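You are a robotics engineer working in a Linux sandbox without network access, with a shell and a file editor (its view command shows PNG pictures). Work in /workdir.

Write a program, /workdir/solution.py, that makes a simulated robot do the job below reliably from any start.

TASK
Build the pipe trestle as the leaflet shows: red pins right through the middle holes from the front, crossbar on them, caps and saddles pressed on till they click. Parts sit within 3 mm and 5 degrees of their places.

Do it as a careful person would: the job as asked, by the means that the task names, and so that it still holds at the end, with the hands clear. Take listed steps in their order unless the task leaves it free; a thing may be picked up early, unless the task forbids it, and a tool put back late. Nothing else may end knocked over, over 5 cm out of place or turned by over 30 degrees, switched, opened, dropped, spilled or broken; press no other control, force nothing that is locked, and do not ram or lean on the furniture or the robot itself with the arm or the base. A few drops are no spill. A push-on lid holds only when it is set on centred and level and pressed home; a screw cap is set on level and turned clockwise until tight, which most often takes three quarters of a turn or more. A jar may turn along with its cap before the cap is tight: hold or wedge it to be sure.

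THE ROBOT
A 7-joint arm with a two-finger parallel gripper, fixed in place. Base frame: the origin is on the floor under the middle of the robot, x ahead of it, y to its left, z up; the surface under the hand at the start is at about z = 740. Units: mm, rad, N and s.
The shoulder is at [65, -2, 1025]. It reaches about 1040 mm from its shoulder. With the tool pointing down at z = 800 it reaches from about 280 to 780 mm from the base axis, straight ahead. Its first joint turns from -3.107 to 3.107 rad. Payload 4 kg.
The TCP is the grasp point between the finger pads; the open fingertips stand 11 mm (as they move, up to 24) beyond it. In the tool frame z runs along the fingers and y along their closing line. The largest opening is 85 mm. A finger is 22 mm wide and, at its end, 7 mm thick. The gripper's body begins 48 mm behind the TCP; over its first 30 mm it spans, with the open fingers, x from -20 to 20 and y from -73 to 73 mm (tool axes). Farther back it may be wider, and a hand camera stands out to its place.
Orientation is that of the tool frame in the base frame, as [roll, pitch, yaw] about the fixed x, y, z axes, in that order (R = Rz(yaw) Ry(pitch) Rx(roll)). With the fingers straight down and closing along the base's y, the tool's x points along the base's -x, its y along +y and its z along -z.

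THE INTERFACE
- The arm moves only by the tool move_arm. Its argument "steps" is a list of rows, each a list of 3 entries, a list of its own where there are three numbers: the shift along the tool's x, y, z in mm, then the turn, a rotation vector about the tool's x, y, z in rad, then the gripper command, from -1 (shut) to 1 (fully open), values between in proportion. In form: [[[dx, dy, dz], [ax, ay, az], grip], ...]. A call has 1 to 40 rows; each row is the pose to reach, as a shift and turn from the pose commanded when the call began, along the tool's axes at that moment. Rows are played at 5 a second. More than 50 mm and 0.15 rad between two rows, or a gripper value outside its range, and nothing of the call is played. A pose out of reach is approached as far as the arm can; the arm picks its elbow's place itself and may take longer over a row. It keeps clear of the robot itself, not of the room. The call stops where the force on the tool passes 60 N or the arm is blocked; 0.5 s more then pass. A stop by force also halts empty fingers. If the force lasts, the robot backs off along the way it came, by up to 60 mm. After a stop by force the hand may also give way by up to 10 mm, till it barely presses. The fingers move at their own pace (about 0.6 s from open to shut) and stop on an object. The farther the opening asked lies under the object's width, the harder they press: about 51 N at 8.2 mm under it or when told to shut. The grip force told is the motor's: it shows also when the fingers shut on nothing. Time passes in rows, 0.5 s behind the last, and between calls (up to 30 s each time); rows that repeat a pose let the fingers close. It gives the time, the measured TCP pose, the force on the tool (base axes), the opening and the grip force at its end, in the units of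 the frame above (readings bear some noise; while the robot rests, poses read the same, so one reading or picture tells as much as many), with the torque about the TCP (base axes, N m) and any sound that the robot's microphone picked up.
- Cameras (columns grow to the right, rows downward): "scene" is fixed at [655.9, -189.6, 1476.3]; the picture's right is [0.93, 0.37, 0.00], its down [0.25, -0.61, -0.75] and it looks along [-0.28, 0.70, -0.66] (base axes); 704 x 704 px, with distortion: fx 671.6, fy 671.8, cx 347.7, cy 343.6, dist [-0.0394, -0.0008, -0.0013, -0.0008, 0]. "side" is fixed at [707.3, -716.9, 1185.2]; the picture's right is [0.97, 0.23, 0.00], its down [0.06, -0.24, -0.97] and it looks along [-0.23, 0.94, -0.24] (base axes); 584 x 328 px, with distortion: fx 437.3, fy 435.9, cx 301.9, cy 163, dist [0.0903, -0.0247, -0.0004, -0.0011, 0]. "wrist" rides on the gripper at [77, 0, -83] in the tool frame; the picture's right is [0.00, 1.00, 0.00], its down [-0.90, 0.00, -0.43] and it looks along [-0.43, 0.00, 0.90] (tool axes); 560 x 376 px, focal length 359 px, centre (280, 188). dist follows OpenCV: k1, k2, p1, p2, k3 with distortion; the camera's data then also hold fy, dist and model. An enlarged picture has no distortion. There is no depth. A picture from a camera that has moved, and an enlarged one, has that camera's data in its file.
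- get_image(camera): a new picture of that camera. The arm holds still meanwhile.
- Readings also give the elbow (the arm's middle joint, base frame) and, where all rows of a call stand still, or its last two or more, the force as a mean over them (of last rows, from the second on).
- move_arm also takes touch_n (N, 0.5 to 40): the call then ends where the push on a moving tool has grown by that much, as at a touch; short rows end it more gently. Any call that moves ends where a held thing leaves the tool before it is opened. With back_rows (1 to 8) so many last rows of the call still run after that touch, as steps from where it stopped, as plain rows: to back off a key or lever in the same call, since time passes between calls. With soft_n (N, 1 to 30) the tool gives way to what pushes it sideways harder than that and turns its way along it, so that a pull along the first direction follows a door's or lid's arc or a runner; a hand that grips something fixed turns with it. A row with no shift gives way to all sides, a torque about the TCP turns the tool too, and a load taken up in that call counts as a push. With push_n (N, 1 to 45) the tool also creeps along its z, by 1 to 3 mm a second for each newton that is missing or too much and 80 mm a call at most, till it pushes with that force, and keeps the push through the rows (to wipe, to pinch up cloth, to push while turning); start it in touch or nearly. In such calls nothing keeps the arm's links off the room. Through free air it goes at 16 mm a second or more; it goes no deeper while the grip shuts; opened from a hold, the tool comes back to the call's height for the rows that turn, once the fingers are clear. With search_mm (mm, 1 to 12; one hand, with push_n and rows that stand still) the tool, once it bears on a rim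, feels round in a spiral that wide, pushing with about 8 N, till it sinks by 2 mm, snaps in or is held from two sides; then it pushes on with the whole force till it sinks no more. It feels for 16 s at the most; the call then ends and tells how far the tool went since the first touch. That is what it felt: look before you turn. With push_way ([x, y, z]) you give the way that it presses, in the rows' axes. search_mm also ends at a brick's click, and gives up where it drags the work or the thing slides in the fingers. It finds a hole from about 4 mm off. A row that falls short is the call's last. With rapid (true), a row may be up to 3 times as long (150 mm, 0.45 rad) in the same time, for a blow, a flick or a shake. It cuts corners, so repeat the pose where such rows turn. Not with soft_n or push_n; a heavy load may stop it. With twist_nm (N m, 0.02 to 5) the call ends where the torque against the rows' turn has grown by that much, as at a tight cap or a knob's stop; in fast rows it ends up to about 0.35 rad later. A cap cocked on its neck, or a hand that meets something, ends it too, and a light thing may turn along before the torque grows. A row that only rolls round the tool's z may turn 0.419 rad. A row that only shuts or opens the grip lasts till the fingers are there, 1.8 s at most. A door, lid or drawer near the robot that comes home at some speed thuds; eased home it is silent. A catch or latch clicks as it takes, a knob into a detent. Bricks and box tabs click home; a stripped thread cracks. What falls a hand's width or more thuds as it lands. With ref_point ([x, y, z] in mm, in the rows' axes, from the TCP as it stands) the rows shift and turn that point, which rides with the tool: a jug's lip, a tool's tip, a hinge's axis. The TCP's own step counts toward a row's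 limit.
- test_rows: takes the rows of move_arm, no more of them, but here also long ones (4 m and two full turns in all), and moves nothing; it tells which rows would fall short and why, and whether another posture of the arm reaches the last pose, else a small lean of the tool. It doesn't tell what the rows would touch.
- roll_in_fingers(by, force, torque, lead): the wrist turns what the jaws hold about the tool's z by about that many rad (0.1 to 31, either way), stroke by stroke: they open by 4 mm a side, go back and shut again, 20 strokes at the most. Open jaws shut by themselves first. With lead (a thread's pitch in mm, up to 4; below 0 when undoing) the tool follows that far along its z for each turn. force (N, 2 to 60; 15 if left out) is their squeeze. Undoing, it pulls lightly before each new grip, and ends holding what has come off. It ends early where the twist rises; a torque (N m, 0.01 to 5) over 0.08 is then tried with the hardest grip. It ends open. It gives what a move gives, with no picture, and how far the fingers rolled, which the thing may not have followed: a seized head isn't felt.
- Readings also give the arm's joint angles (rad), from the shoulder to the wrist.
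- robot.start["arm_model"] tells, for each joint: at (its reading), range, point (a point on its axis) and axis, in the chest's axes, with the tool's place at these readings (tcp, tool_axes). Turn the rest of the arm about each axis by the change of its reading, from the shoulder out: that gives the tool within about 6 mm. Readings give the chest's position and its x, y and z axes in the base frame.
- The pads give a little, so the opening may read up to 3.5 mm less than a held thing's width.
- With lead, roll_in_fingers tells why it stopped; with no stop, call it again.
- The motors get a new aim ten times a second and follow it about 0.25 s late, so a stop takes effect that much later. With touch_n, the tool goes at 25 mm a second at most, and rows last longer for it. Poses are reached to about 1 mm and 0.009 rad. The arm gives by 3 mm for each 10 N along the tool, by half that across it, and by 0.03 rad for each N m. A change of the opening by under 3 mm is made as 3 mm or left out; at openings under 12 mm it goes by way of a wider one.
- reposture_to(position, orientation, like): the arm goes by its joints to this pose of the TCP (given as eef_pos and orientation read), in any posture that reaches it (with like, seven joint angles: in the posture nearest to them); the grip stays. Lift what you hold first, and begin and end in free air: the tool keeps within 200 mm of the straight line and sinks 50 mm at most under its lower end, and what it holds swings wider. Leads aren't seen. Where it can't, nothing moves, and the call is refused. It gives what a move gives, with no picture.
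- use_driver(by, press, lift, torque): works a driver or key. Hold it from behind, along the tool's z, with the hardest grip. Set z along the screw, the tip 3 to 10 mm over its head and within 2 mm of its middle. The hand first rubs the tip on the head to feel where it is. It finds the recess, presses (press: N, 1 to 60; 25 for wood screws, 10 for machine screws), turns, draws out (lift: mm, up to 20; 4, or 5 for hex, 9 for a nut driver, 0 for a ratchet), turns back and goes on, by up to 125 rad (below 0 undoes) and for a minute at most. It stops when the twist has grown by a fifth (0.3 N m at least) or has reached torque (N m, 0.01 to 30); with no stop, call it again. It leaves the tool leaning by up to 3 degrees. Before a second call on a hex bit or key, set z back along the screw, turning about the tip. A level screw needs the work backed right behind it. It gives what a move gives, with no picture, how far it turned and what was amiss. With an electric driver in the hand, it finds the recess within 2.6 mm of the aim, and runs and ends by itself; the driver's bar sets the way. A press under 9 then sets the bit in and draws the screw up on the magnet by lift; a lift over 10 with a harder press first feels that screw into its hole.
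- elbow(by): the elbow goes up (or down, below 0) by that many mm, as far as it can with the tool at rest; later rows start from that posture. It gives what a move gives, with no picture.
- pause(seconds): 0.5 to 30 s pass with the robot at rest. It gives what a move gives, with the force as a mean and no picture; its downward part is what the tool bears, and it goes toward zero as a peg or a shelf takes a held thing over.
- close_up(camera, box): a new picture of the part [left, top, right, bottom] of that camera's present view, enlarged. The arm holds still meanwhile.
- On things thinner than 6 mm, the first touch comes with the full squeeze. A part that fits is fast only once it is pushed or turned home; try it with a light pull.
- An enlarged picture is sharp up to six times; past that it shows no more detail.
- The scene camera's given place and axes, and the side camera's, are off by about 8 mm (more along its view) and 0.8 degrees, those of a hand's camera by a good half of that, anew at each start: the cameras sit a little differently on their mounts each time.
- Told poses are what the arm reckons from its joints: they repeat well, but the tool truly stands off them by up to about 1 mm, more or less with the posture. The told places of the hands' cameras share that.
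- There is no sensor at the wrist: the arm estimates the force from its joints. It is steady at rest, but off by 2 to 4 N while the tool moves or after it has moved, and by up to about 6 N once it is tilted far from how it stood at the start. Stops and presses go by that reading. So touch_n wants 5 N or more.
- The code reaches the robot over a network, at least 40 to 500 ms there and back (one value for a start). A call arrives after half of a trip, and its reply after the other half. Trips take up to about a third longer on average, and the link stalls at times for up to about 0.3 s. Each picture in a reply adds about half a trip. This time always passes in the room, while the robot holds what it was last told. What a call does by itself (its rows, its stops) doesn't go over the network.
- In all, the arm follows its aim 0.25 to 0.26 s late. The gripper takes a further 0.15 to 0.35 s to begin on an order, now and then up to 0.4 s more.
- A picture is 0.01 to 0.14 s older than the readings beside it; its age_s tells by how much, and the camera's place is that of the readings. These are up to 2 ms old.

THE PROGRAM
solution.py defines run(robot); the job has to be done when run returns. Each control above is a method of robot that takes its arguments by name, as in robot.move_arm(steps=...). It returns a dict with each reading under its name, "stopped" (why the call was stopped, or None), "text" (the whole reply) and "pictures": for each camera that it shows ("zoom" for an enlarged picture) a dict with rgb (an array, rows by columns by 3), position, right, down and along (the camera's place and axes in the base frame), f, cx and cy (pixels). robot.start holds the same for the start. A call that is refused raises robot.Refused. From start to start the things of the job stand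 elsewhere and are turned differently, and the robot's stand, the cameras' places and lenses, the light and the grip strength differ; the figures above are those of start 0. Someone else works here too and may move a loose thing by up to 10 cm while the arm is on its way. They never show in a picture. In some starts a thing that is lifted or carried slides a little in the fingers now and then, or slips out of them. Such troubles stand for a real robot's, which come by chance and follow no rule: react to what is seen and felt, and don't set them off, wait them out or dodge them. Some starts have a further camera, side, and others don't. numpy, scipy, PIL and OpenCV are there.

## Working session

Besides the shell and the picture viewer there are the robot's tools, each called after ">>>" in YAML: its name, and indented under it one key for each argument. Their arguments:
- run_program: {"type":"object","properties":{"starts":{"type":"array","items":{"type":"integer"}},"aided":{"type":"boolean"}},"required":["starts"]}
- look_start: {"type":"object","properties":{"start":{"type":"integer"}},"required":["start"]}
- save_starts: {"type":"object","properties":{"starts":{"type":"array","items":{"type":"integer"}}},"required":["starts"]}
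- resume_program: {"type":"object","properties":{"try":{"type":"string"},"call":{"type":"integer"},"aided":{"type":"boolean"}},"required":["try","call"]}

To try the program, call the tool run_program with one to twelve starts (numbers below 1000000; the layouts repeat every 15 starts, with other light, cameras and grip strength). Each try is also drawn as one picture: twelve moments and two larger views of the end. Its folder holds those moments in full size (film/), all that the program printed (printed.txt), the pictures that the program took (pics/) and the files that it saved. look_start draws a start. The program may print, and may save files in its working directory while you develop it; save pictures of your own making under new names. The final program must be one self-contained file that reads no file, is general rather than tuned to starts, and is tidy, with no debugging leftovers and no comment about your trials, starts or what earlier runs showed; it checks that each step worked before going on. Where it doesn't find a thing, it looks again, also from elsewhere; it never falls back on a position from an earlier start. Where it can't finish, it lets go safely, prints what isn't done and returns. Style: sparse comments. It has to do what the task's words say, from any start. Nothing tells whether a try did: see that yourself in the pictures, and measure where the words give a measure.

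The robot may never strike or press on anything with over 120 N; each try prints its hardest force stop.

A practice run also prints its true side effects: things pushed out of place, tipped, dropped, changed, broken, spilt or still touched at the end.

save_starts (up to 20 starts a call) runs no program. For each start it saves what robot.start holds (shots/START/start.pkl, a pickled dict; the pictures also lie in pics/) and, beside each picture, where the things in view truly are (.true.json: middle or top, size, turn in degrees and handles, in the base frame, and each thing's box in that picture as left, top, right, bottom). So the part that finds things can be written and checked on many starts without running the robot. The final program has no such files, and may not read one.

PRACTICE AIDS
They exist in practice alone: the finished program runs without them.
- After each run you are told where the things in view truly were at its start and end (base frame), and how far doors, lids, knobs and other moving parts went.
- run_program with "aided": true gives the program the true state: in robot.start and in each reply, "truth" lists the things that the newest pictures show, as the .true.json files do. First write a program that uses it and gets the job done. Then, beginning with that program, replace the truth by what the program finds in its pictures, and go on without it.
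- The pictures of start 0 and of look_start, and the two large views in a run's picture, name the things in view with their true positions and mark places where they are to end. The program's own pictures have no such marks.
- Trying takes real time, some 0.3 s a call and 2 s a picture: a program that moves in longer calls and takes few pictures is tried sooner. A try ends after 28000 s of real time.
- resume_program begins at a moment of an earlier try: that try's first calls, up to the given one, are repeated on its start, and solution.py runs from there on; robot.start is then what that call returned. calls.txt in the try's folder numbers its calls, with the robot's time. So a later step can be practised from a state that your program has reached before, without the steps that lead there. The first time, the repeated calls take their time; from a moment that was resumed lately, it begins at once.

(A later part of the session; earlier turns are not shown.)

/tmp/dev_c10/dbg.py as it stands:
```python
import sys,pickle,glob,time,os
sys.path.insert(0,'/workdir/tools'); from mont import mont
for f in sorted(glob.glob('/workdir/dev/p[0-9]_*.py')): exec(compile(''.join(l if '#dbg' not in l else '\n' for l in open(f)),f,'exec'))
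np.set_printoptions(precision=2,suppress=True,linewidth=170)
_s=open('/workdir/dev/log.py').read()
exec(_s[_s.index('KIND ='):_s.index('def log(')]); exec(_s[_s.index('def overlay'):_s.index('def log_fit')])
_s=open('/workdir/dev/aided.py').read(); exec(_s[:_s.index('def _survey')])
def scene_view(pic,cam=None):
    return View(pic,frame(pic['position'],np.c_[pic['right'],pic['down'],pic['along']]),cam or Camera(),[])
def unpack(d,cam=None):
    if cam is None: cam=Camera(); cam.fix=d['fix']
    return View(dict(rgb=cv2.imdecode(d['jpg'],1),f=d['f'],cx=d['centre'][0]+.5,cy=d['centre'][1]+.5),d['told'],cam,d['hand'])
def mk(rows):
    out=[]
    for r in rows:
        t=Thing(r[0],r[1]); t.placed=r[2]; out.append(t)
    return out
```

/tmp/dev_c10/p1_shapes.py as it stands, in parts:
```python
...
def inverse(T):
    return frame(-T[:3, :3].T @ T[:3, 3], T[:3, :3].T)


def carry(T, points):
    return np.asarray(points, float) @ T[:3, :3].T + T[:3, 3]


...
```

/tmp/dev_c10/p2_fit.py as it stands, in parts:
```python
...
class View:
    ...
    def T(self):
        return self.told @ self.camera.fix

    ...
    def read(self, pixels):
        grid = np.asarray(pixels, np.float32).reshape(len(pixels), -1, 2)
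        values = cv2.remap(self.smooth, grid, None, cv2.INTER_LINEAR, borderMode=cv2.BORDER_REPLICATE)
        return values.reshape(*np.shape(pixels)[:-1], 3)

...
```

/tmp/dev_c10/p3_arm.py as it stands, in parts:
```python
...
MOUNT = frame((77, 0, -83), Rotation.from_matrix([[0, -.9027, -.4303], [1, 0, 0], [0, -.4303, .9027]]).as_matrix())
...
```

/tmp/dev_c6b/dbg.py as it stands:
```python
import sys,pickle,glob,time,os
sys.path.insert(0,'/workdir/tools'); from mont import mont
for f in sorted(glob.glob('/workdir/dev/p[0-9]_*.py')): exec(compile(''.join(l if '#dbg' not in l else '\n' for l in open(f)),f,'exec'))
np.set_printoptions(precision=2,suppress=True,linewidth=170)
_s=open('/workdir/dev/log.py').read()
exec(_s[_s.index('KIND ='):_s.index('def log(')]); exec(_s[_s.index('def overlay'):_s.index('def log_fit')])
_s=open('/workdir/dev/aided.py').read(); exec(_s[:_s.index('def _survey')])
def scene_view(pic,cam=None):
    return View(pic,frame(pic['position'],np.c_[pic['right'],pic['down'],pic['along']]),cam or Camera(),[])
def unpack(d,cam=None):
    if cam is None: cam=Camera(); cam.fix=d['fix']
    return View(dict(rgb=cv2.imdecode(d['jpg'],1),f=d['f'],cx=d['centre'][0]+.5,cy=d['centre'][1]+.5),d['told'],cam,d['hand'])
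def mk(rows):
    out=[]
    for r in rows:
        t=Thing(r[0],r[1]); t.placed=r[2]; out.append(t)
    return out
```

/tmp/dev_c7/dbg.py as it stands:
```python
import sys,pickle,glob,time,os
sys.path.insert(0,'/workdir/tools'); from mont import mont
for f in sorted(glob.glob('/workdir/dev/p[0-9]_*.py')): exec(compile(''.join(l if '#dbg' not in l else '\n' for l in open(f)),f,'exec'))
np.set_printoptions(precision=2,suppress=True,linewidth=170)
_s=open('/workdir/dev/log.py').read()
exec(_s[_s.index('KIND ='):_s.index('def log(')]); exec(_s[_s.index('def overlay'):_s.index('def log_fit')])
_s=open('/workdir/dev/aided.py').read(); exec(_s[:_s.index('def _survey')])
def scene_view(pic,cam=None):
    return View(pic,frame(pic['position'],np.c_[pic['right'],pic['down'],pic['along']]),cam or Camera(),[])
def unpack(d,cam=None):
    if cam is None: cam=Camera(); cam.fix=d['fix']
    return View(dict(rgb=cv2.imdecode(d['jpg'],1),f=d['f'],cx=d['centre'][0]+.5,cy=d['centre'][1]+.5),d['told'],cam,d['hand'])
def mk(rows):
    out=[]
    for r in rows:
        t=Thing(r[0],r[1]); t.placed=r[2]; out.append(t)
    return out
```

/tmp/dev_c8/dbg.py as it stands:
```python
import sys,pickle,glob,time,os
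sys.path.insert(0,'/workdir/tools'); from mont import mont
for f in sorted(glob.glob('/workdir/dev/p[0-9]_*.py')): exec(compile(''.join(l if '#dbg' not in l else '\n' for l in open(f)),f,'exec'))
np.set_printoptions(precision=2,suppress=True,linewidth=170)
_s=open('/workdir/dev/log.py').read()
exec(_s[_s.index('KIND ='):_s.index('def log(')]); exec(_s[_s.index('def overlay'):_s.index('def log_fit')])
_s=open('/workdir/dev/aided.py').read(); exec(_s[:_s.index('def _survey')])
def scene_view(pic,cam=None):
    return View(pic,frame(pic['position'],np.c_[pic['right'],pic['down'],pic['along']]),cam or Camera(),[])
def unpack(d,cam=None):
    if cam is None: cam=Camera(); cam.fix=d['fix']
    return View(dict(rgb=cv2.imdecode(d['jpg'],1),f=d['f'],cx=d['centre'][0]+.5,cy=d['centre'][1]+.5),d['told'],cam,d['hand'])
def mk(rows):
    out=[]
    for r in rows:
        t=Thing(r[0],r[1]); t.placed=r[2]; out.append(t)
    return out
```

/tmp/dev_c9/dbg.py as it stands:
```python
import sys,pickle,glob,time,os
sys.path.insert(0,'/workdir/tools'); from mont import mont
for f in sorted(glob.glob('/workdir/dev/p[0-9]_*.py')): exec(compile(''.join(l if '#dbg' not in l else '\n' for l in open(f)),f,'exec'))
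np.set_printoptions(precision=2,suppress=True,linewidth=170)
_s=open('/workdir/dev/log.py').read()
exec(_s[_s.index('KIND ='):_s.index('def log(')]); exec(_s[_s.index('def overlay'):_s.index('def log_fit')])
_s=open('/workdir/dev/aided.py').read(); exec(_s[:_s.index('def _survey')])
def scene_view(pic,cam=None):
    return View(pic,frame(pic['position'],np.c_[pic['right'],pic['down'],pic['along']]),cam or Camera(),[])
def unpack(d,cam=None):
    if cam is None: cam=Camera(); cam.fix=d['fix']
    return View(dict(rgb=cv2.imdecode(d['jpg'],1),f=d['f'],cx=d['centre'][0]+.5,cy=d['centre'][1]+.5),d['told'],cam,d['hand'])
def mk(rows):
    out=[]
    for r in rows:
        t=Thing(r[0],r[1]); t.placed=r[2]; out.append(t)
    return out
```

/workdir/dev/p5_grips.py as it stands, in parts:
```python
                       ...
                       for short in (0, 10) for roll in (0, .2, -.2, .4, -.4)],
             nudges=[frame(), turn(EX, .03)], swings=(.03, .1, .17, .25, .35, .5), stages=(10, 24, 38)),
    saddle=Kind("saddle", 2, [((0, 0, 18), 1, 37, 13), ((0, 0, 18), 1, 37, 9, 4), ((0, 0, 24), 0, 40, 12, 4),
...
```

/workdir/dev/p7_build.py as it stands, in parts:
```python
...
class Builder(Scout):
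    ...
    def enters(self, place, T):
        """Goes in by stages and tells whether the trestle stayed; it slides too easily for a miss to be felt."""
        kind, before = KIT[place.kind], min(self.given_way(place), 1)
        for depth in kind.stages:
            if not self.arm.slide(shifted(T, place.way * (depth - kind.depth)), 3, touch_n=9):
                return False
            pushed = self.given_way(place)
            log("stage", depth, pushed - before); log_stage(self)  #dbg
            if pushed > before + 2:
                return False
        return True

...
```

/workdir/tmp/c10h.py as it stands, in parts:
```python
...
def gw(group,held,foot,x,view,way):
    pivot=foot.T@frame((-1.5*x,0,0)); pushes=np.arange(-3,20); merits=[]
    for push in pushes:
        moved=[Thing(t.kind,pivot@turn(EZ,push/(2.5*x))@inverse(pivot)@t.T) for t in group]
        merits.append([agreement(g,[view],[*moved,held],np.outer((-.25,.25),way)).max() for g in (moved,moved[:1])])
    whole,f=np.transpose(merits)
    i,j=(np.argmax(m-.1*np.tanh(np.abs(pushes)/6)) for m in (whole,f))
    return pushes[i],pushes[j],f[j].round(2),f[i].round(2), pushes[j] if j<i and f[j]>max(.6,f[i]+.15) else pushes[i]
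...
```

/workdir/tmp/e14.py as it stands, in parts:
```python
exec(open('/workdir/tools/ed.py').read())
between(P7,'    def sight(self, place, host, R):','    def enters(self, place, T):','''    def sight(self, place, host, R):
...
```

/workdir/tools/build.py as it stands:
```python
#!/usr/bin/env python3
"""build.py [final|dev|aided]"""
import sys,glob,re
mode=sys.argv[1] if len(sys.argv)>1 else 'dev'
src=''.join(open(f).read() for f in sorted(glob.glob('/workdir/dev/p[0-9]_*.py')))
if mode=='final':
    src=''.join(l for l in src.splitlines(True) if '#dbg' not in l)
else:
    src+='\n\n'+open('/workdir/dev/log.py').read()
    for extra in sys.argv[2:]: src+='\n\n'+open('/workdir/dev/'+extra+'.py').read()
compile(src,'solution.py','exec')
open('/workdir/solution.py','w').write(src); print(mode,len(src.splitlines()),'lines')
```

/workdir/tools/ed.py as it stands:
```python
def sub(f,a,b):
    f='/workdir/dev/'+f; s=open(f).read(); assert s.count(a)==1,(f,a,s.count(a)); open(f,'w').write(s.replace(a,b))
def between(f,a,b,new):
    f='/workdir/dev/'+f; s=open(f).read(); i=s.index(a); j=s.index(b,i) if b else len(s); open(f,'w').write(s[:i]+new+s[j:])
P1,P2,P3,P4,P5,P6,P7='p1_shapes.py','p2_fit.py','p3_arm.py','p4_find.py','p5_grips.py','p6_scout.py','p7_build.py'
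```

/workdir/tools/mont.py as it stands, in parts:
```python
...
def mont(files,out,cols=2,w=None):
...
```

>>> run_program:
  starts: [163,143]
  aided: true

```text
start 163: the program ran to its end; ended at 661 s after 356 calls; force stops 0; side effects: none; picture: runs/033_start163/film.png
truly, at the start (base frame, mm): trestle foot middle [364.0, 304.0, 767.0], turned 131.0 degrees; sleeved crossbar middle [140.0, 507.0, 758.0], turned -52.0 degrees; trestle post middle [303.0, 495.0, 825.0], turned -112.0 degrees; locking pin middle [532.0, 128.0, 755.0], turned -46.0 degrees; trestle post middle [314.0, 639.0, 825.0], turned 123.0 degrees; locking pin middle [573.0, 84.0, 755.0], turned -46.0 degrees; post cap middle [488.0, 314.0, 750.0], turned -68.0 degrees; pipe saddle middle [574.0, 304.0, 755.0], turned -44.0 degrees; post cap middle [597.0, 215.0, 750.0], turned -66.0 degrees; pipe saddle middle [684.0, 211.0, 755.0], turned -9.0 degrees; pin rest middle [550.0, 104.0, 748.0], turned -46.0 degrees
truly, at the end (base frame, mm): trestle foot middle [364.0, 304.0, 767.0], turned 131.0 degrees; sleeved crossbar middle [363.0, 304.0, 869.0], turned -49.0 degrees; trestle post middle [429.0, 229.0, 837.0], turned -139.0 degrees; locking pin middle [439.0, 236.0, 846.0], turned 131.0 degrees; trestle post middle [298.0, 379.0, 837.0], turned 131.0 degrees; locking pin middle [306.0, 387.0, 846.0], turned 131.0 degrees; post cap middle [429.0, 229.0, 921.0], turned -49.0 degrees; pipe saddle middle [387.0, 277.0, 883.0], turned -48.0 degrees; post cap middle [298.0, 379.0, 921.0], turned -49.0 degrees; pipe saddle middle [339.0, 331.0, 883.0], turned 131.0 degrees; leaflet middle [615.0, 530.0, 873.0], turned -41.0 degrees
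truly, parts that move: brown sample box lid flap turns from 90 (shut) to 0 (open) degrees: 0 at the start, 0 to 0 on the way, 0 at the end; brown sample box left lid wing turns from 90 (shut) to 0 (open) degrees: 0 at the start, 0 to 0 on the way, 0 at the end; brown sample box lid turns from 90 (shut) to 0 (open) degrees: 0 at the start, 0 to 0 on the way, 0 at the end; brown sample box right lid wing turns from 90 (shut) to 0 (open) degrees: 0 at the start, 0 to 0 on the way, 0 at the end
right pin: the pin does not go in
The trestle is built.

start 143: the program ran to its end; ended at 564 s after 283 calls; force stops 0; side effects: none; picture: runs/033_start143/film.png
truly, at the start (base frame, mm): trestle foot middle [443.0, 298.0, 767.0], turned 6.0 degrees; sleeved crossbar middle [228.0, 413.0, 758.0], turned -150.0 degrees; trestle post middle [357.0, 552.0, 825.0], turned 101.0 degrees; locking pin middle [474.0, 68.0, 755.0], turned -48.0 degrees; trestle post middle [186.0, 507.0, 825.0], turned -174.0 degrees; locking pin middle [515.0, 23.0, 755.0], turned -48.0 degrees; post cap middle [583.0, 152.0, 750.0], turned 86.0 degrees; pipe saddle middle [688.0, 267.0, 755.0], turned -46.0 degrees; post cap middle [639.0, 236.0, 750.0], turned -19.0 degrees; pipe saddle middle [746.0, 238.0, 755.0], turned -30.0 degrees; leaflet middle [649.0, 559.0, 873.0], turned -59.0 degrees
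truly, at the end (base frame, mm): trestle foot middle [443.0, 301.0, 767.0], turned 7.0 degrees; sleeved crossbar middle [444.0, 301.0, 869.0], turned -173.0 degrees; trestle post middle [344.0, 289.0, 837.0], turned 7.0 degrees; locking pin middle [345.0, 277.0, 846.0], turned 6.0 degrees; trestle post middle [543.0, 313.0, 837.0], turned 97.0 degrees; locking pin middle [544.0, 301.0, 846.0], turned 6.0 degrees; post cap middle [344.0, 289.0, 921.0], turned 97.0 degrees; pipe saddle middle [408.0, 297.0, 883.0], turned 7.0 degrees; post cap middle [543.0, 313.0, 921.0], turned -83.0 degrees; pipe saddle middle [479.0, 306.0, 883.0], turned 7.0 degrees; pin rest middle [492.0, 43.0, 748.0], turned -48.0 degrees
truly, parts that move: brown sample box lid flap turns from 90 (shut) to 0 (open) degrees: 0 at the start, 0 to 0 on the way, 0 at the end; brown sample box left lid wing turns from 90 (shut) to 0 (open) degrees: 0 at the start, 0 to 0 on the way, 0 at the end; brown sample box right lid wing turns from 90 (shut) to 0 (open) degrees: 0 at the start, 0 to 0 on the way, 0 at the end
The trestle is built.
```

```bash
cd /workdir && for r in 163 143; do echo == $r; grep -v "  mv \|hold swung\|hold sunk\|views \|search \|thing \|blotch" runs/033_start$r/log.txt | awk '/plan left pin/{p=1} /plan crossbar/{p=0} p' | cut -c1-170 | uniq ; done
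```

```text
== 163
[82] plan left pin cost 77.16 rests 0 direct True w 18 [ 0. -4.  0.] lean 0.00 side 1.00
[85] fit#20 pin (532.7 128.1 755.0) yaw -45.9 tilt 0.0 sc 0.86 ev 40 true [532.0, 128.0, 755.0] -46.0
[85] fit#21 pin (532.7 128.1 755.0) yaw -45.9 tilt 0.0 sc 0.86 ev 40 true [532.0, 128.0, 755.0] -46.0
[90] fit#22 pin (532.9 128.6 755.0) yaw -45.9 tilt 0.0 sc 0.86 ev 38 true [532.0, 128.0, 755.0] -46.0
[90] fit#23 pin (533.0 128.7 755.0) yaw -46.0 tilt 0.0 sc 0.86 ev 37 true [532.0, 128.0, 755.0] -46.0
[96] fit#24 post (429.8 229.1 837.0) yaw 131.2 tilt 0.0 sc 0.97 ev 60 true [430.0, 229.0, 837.0] -139.0
[96] fit#25 post (429.8 229.1 837.0) yaw 131.2 tilt 0.0 sc 0.97 ev 60 true [430.0, 229.0, 837.0] -139.0
[96] fit#26 post (429.8 229.1 837.0) yaw 131.2 tilt 0.0 sc 0.97 ev 60 true [430.0, 229.0, 837.0] -139.0
[99] fit#27 pin (482.6 275.3 845.7) yaw 131.0 tilt 11.3 sc 0.88 ev 21 true [483.0, 276.0, 846.0] 131.0
[99] hold chosen pin shift [ 0.01 -0.24  0.9 ] turn [0. 0. 0.] sc 0.63 ev 5
[104] stage 10 0
[104] stage picture 28
[106] stage 24 1
[106] stage picture 29
[108] stage 38 1
[108] stage picture 30
[109] left left pin -1.19 [0.55 1.18 0.03] F [5.4 3.6 0. ]
[113] fit#31 pin (438.6 236.1 845.4) yaw 131.2 tilt 0.1 sc 0.98 ev 34 true [439.0, 236.0, 846.0] 131.0
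[113] !! misfit left pin short 0.25 aside 1.74 askew 0.13 score 0.98 clicked False
[113] plan right pin cost 50.30 rests 0 direct True w 18 [ 0. -4.  0.] lean 0.00 side 1.00
[117] fit#32 pin (573.9 84.9 755.0) yaw -45.9 tilt 0.0 sc 0.86 ev 40 true [573.0, 84.0, 755.0] -46.0
[117] fit#33 pin (573.9 84.9 755.0) yaw -45.9 tilt 0.0 sc 0.86 ev 40 true [573.0, 84.0, 755.0] -46.0
[122] fit#34 pin (574.2 84.9 755.0) yaw -45.7 tilt 0.0 sc 0.80 ev 33 true [573.0, 84.0, 755.0] -46.0
[122] fit#35 pin (574.2 84.9 755.0) yaw -45.7 tilt 0.0 sc 0.79 ev 32 true [573.0, 84.0, 755.0] -46.0
[128] fit#36 post (297.5 378.7 837.0) yaw 131.4 tilt 0.0 sc 0.97 ev 64 true [298.0, 380.0, 837.0] 131.0
[128] fit#37 post (297.5 378.7 837.0) yaw 131.4 tilt 0.0 sc 0.97 ev 64 true [298.0, 380.0, 837.0] 131.0
[128] fit#38 post (297.5 378.7 837.0) yaw 131.4 tilt 0.0 sc 0.97 ev 64 true [298.0, 380.0, 837.0] 131.0
[131] fit#39 pin (351.2 426.2 846.0) yaw 131.0 tilt 0.1 sc 0.89 ev 22 true [351.0, 427.0, 846.0] 131.0
[131] hold chosen pin shift [-0.01 -0.29  0.17] turn [0. 0. 0.] sc 0.69 ev 6
[137] stage 10 3
[137] stage picture 40
[150] fit#41 foot (363.7 304.5 767.0) yaw 131.4 tilt 0.0 sc 0.81 ev 235 true [364.0, 304.0, 767.0] 131.0
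[152] fit#42 post (297.7 379.1 837.0) yaw 131.3 tilt 0.0 sc 0.95 ev 63 true [298.0, 380.0, 837.0] 131.0
[152] fit#43 post (297.7 379.1 837.0) yaw 131.3 tilt 0.0 sc 0.95 ev 63 true [298.0, 380.0, 837.0] 131.0
[152] fit#44 post (297.7 379.1 837.0) yaw 131.3 tilt 0.0 sc 0.95 ev 63 true [298.0, 380.0, 837.0] 131.0
[154] fit#45 pin (350.0 424.9 848.5) yaw 131.3 tilt 1.7 sc 0.88 ev 22 true [351.0, 426.0, 849.0] 132.0
[154] hold chosen pin shift [-0.01 -0.29  0.19] turn [0. 0. 0.] sc 0.63 ev 5
[159] stage 10 3
[159] stage picture 46
[171] fit#47 foot (363.7 304.9 767.0) yaw 131.4 tilt 0.0 sc 0.82 ev 244 true [364.0, 304.0, 767.0] 131.0
[171] !! trouble right pin the pin does not go in
[174] fit#48 pin (269.5 569.7 793.0) yaw -20.3 tilt 0.3 sc 0.92 ev 24 true [269.0, 568.0, 793.0] -20.0
[174] hold chosen pin shift [-0.03 -0.21  0.41] turn [0. 0. 0.] sc 0.61 ev 5
[186] study#1 pin [261. 545. 749.] -> pin (269.4 569.2 749.0) yaw -20.0 tilt 0.0 sc 0.76 ev 75 true [439. 236. 846.] [18.0, 83.0, 18.0] true [269. 568. 749.] [18.0, 83.0,
[186] plan right pin cost 49.90 rests 0 direct True w 18 [ 0. -4.  0.] lean 0.00 side 1.00
[191] fit#49 pin (270.0 569.5 749.0) yaw -19.9 tilt 0.0 sc 0.78 ev 32 true [269.0, 568.0, 749.0] -20.0
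[191] fit#50 pin (270.0 569.5 749.0) yaw -19.9 tilt 0.0 sc 0.78 ev 32 true [269.0, 568.0, 749.0] -20.0
[197] fit#51 pin (269.9 569.6 749.0) yaw -19.9 tilt 0.0 sc 0.81 ev 34 true [269.0, 568.0, 749.0] -20.0
[197] fit#52 pin (269.9 569.6 749.0) yaw -19.9 tilt 0.0 sc 0.82 ev 35 true [269.0, 568.0, 749.0] -20.0
[203] fit#53 post (297.7 378.4 837.0) yaw 131.3 tilt 0.0 sc 0.97 ev 65 true [298.0, 379.0, 837.0] 131.0
[203] fit#54 post (297.7 378.4 837.0) yaw 131.3 tilt 0.0 sc 0.97 ev 65 true [298.0, 379.0, 837.0] 131.0
[203] fit#55 post (297.7 378.4 837.0) yaw 131.3 tilt 0.0 sc 0.97 ev 65 true [298.0, 379.0, 837.0] 131.0
[206] fit#56 pin (351.0 424.1 846.0) yaw 131.5 tilt 0.1 sc 0.91 ev 23 true [351.0, 425.0, 846.0] 132.0
[206] hold chosen pin shift [-0.01 -0.27  0.09] turn [0. 0. 0.] sc 0.58 ev 3
[211] stage 10 2
[211] stage picture 57
[213] stage 24 1
[213] stage picture 58
[215] stage 38 0
[215] stage picture 59
[216] left right pin -1.01 [ 0.98  0.41 -0.58] F [ 5.   4.1 -0.4]
[221] fit#60 pin (306.3 386.5 845.0) yaw 131.4 tilt 0.1 sc 1.00 ev 34 true [306.0, 387.0, 846.0] 131.0
[221] !! misfit right pin short 0.78 aside 2.10 askew 0.14 score 1.00 clicked False
== 143
[83] plan left pin cost 42.95 rests 0 direct True w 18 [ 0. -4.  0.] lean 0.00 side 1.00
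[85] fit#20 pin (475.0 67.6 755.0) yaw -47.7 tilt 0.0 sc 0.95 ev 49 true [474.0, 68.0, 755.0] -48.0
[85] fit#21 pin (475.0 67.6 755.0) yaw -47.7 tilt 0.0 sc 0.95 ev 49 true [474.0, 68.0, 755.0] -48.0
[92] fit#22 pin (474.9 67.6 755.0) yaw -47.7 tilt 0.0 sc 0.95 ev 49 true [474.0, 68.0, 755.0] -48.0
[92] fit#23 pin (474.9 67.6 755.0) yaw -47.7 tilt 0.0 sc 0.95 ev 49 true [474.0, 68.0, 755.0] -48.0
[97] fit#24 post (343.4 287.8 837.0) yaw 5.7 tilt 0.0 sc 0.97 ev 66 true [343.0, 288.0, 837.0] 6.0
[97] fit#25 post (343.4 287.8 837.0) yaw 5.7 tilt 0.0 sc 0.97 ev 66 true [343.0, 288.0, 837.0] 6.0
[97] fit#26 post (343.4 287.8 837.0) yaw 5.7 tilt 0.0 sc 0.97 ev 66 true [343.0, 288.0, 837.0] 6.0
[99] fit#27 pin (350.7 217.8 847.2) yaw 5.9 tilt 0.1 sc 0.96 ev 26 true [350.0, 218.0, 847.0] 6.0
[99] hold chosen pin shift [-0.04  0.25  0.26] turn [0. 0. 0.] sc 0.62 ev 5
[103] stage 10 0
[103] stage picture 28
[105] stage 24 0
[105] stage picture 29
[107] stage 38 0
[107] stage picture 30
[108] left left pin -1.09 [-0.04 -1.1  -0.33] F [ 0.2 -4.6  1.7]
[112] fit#31 pin (344.5 276.5 845.5) yaw 5.9 tilt 0.1 sc 0.98 ev 33 true [344.0, 276.0, 846.0] 6.0
[112] !! misfit left pin short 0.32 aside 1.54 askew 0.11 score 0.98 clicked False
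[112] plan right pin cost 43.47 rests 0 direct True w 18 [ 0. -4.  0.] lean 0.00 side 1.00
[114] fit#32 pin (515.0 23.0 755.0) yaw -48.4 tilt 0.0 sc 0.92 ev 46 true [515.0, 23.0, 755.0] -48.0
[114] fit#33 pin (515.0 23.0 755.0) yaw -48.4 tilt 0.0 sc 0.92 ev 46 true [515.0, 23.0, 755.0] -48.0
[120] fit#34 pin (515.1 23.1 755.0) yaw -48.1 tilt 0.0 sc 0.94 ev 47 true [515.0, 23.0, 755.0] -48.0
[120] fit#35 pin (515.2 23.0 755.0) yaw -47.7 tilt 0.0 sc 0.95 ev 49 true [515.0, 23.0, 755.0] -48.0
[125] fit#36 post (542.6 308.6 837.0) yaw 6.0 tilt 0.0 sc 0.97 ev 67 true [542.0, 309.0, 837.0] 96.0
[125] fit#37 post (542.6 308.6 837.0) yaw 6.0 tilt 0.0 sc 0.97 ev 67 true [542.0, 309.0, 837.0] 96.0
[125] fit#38 post (542.6 308.6 837.0) yaw 6.0 tilt 0.0 sc 0.97 ev 67 true [542.0, 309.0, 837.0] 96.0
[127] fit#39 pin (549.9 239.8 846.7) yaw 6.0 tilt 0.1 sc 0.92 ev 23 true [550.0, 239.0, 847.0] 6.0
[127] hold chosen pin shift [-0.03  0.19  0.46] turn [0. 0. 0.] sc 0.69 ev 7
[141] fit#40 foot (443.6 300.5 767.0) yaw 6.8 tilt 0.0 sc 0.91 ev 275 true [443.0, 301.0, 767.0] 7.0
[144] fit#41 post (542.9 311.7 837.0) yaw 6.6 tilt 0.0 sc 0.94 ev 63 true [543.0, 312.0, 837.0] 97.0
[144] fit#42 post (542.9 311.7 837.0) yaw 6.6 tilt 0.0 sc 0.94 ev 63 true [543.0, 312.0, 837.0] 97.0
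[144] fit#43 post (542.9 311.7 837.0) yaw 6.6 tilt 0.0 sc 0.95 ev 64 true [543.0, 312.0, 837.0] 97.0
[146] fit#44 pin (551.1 242.0 848.4) yaw 6.9 tilt 1.6 sc 0.89 ev 22 true [551.0, 242.0, 847.0] 7.0
[146] hold chosen pin shift [ 0.01  0.22 -0.01] turn [0. 0. 0.] sc 0.74 ev 9
[150] stage 10 0
[150] stage picture 45
[152] stage 24 0
[152] stage picture 46
[154] stage 38 1
[154] stage picture 47
[155] left right pin -1.13 [-0.17 -1.16 -0.82] F [-1.5 -4.6  3.3]
[159] fit#48 pin (544.4 301.0 845.4) yaw 6.9 tilt 0.1 sc 0.98 ev 31 true [544.0, 301.0, 846.0] 7.0
[159] !! misfit right pin short -0.19 aside 1.69 askew 0.20 score 0.98 clicked False
```

```bash
cd /workdir && awk -F'[][]' '$2>=126 && $2<=134' runs/033_start143/log.txt | grep "  mv \|hold" | cut -c1-260; awk -F'[][]' '$2>=130 && $2<=138' runs/033_start163/log.txt | grep "  mv " | cut -c1-200; cat > tmp/c10i.py <<'E'
exec(open('/workdir/tmp/c10h.py').read().split('for r,ns')[0])
for n in (40,46,57):
        d=pickle.load(open(f'/workdir/runs/033_start163/al{n:03d}.pkl','rb'))
        view=unpack(d['view'])
        things=mk(d['things']); group=[t for t,row in zip(things,d['things']) if row[3]]
        group.sort(key=lambda t:t.kind!='foot'); foot=group[0]
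        tcp=(view.told@inverse(MOUNT))[:3,3]
        held=min((t for t in things if t.kind=='pin' and not t.placed),key=lambda t:np.linalg.norm(t.body-tcp))
        loc=carry(inverse(foot.T),held.body); x=np.sign(loc[0])*100
        print(n,loc,*gw(group,held,foot,x,view,foot.T[:3,1]), view.T[:3,3], carry(inverse(foot.T),view.T[:3,3]))
mont([f'/workdir/runs/033_start163/fit{n:03d}.jpg' for n in (40,46,57,58)],'/workdir/tmp/m.png',2,560)
E
python3 tmp/c10i.py
```

```text
[126]   mv t=249 14 [552.9 209.5 865.4] err [0.1 0.9 0.1] [ 1. -1.  3.] F [-1.  2.  1.] w 17.70 j3,7 0.03 1.29   
[127] hold sunk pin shift [-0.03  0.19  0.46] turn [0. 0. 0.] sc 0.92 ev 23
[127] hold swung pin shift [-0.35  0.18  0.89] turn [0. 0. 0.] sc 0.90 ev 22
[127] hold swung pin shift [-0.25  0.19  0.6 ] turn [ 0.    0.33 -0.  ] sc 0.90 ev 22
[127] hold swung pin shift [-0.88  0.16  1.83] turn [-0.   -0.57 -0.  ] sc 0.90 ev 22
[127] hold swung pin shift [-1.21  0.14  2.49] turn [ 0.   -1.05  0.  ] sc 0.90 ev 21
[127] hold swung pin shift [-1.19  0.13  2.48] turn [-0.   -1.08  0.  ] sc 0.88 ev 20
[127] hold swung pin shift [-3.49  0.44 10.51] turn [ -0.   -12.53   0.  ] sc 0.60 ev 7
[127] hold swung pin shift [-4.92 -0.28 15.68] turn [ -0. -25.   0.] sc 0.69 ev 7
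[127] hold chosen pin shift [-0.03  0.19  0.46] turn [0. 0. 0.] sc 0.69 ev 7
[128]   mv t=251 4 [552.  217.8 865.4] err [ 0.3  0.2 -0.4] [ 1. -1.  3.] F [-2.  1.  0.] w 17.70 j3,7 0.03 1.27   
[130]   mv t=254 7 [551.7 226.9 866.3] err [ 1.5 -5.6  0.5] [-5. -1. -1.] F [-2. -0.  1.] w 17.70 j3,7 0.03 1.25 {'touch_n': 9} stopped in row 7: the force on the tool changed by as much as was asked; the commanded pose now lies on the row's line, as far along
[131]   mv t=256 5 [552.5 208.7 866.2] err [-0.1  0.   0.4] [-5. -1. -1.] F [0. 2. 0.] w 17.70 j3,7 0.03 1.28   
[132]   mv t=261 22 [ 502.8  231.1 1064.8] err [-0.1  0.1  0.9] [-1.  4.  4.] F [-0.  2. -3.] w 17.70 j3,7 0.32 -0.15   
[133]   mv t=267 23 [ 440.1  249.7 1063.9] err [ 0.4 -0.2  0. ] [ 0.  6. -0.] F [ 1.  2. -2.] w 17.70 j3,7 0.71 -1.98   
[130]   mv t=241 12 [374.5 446.8 864.1] err [ 1.   1.4 -0.9] [-0.  1. -5.] F [0. 1. 1.] w 17.50 j3,7 -0.17 2.80   
[132]   mv t=242 4 [368.2 440.9 864.7] err [ 1.7  1.2 -0.5] [-0.  1. -5.] F [ 1.  2. -0.] w 17.50 j3,7 -0.17 2.80   
[133]   mv t=244 4 [366.1 439.8 864.2] err [ 1.2  1.3 -1.4] [-0. -0. -2.] F [1. 2. 0.] w 17.50 j3,7 -0.17 2.80   
[134]   mv t=245 4 [366.2 439.5 865.3] err [-0.6 -0.3 -0.8] [-0. -0.  4.] F [ 0.  1. -1.] w 17.50 j3,7 -0.17 2.80   
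[136]   mv t=247 6 [355.2 430.2 865.8] err [-0.1  0.4  0.6] [-0. -0.  4.] F [-0.  1. -0.] w 17.50 j3,7 -0.18 2.79 {'touch_n': 9}  
[138]   mv t=249 6 [373.5 445.7 865.7] err [0.2 0.  0.5] [-0. -0.  4.] F [-1. -1. -0.] w 17.50 j3,7 -0.18 2.80   
40 [ 99.37 -72.41 107.63] 3 0 0.09 0.12 3 [306.57 380.99 937.45] [ 94.82  -7.49 197.45]
46 [ 99.6  -72.76 106.42] 3 2 0.57 0.56 3 [308.29 382.94 938.  ] [ 95.46 -10.26 198.  ]
57 [ 99.5  -71.32 106.51] 2 6 0.11 0.0 2 [305.84 380.54 936.27] [ 95.07  -6.53 196.27]
```

View /workdir/tmp/m.png

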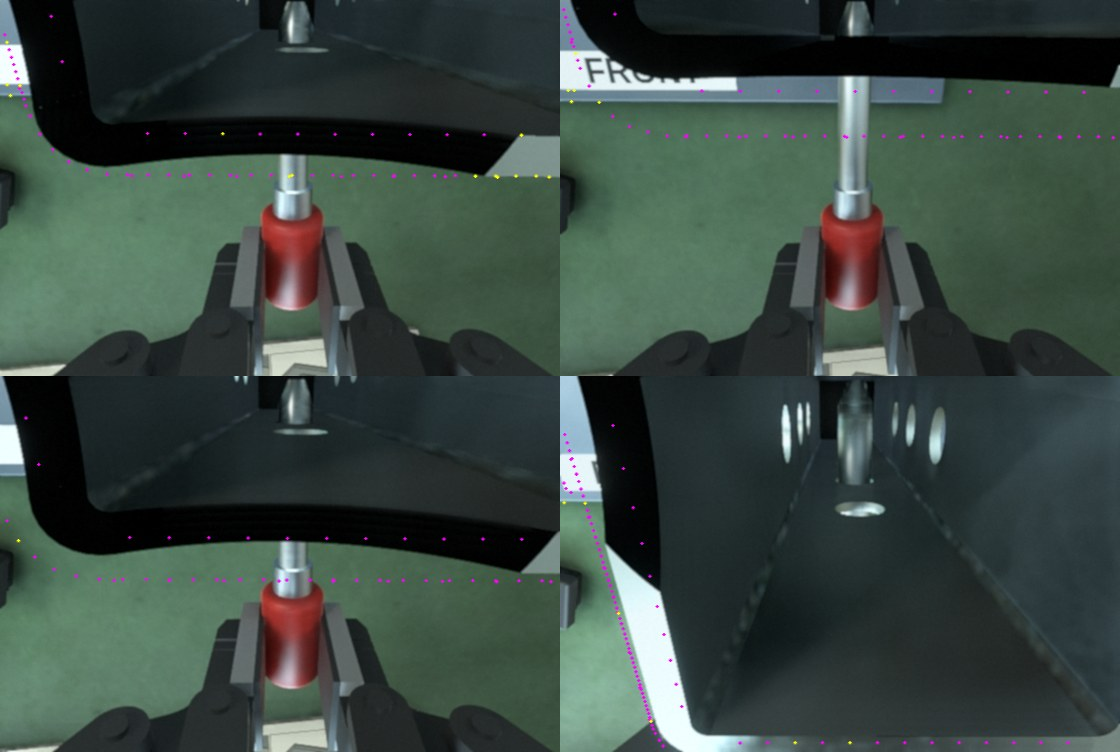

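```bash
cd /workdir && cat > tmp/e15.py <<'E'
exec(open('/workdir/tools/ed.py').read())
sub(P5,'stages=(10, 24, 38)','stages=(12, 25, 40)')
sub(P7,'if pushed > before + 2:','if pushed > before + 3:')
E
python3 tmp/e15.py && python3 tools/build.py dev && cat > tools/check.py <<'E'
"""check.py RUN : one line per start from printed.txt"""
import sys,glob
for r in sorted(glob.glob(f'/workdir/runs/{sys.argv[1]}_start*')):
    print(r.split('/')[-1], ' | '.join(open(r+'/printed.txt').read().splitlines())[:400])
E
```

```text
dev 1983 lines
```

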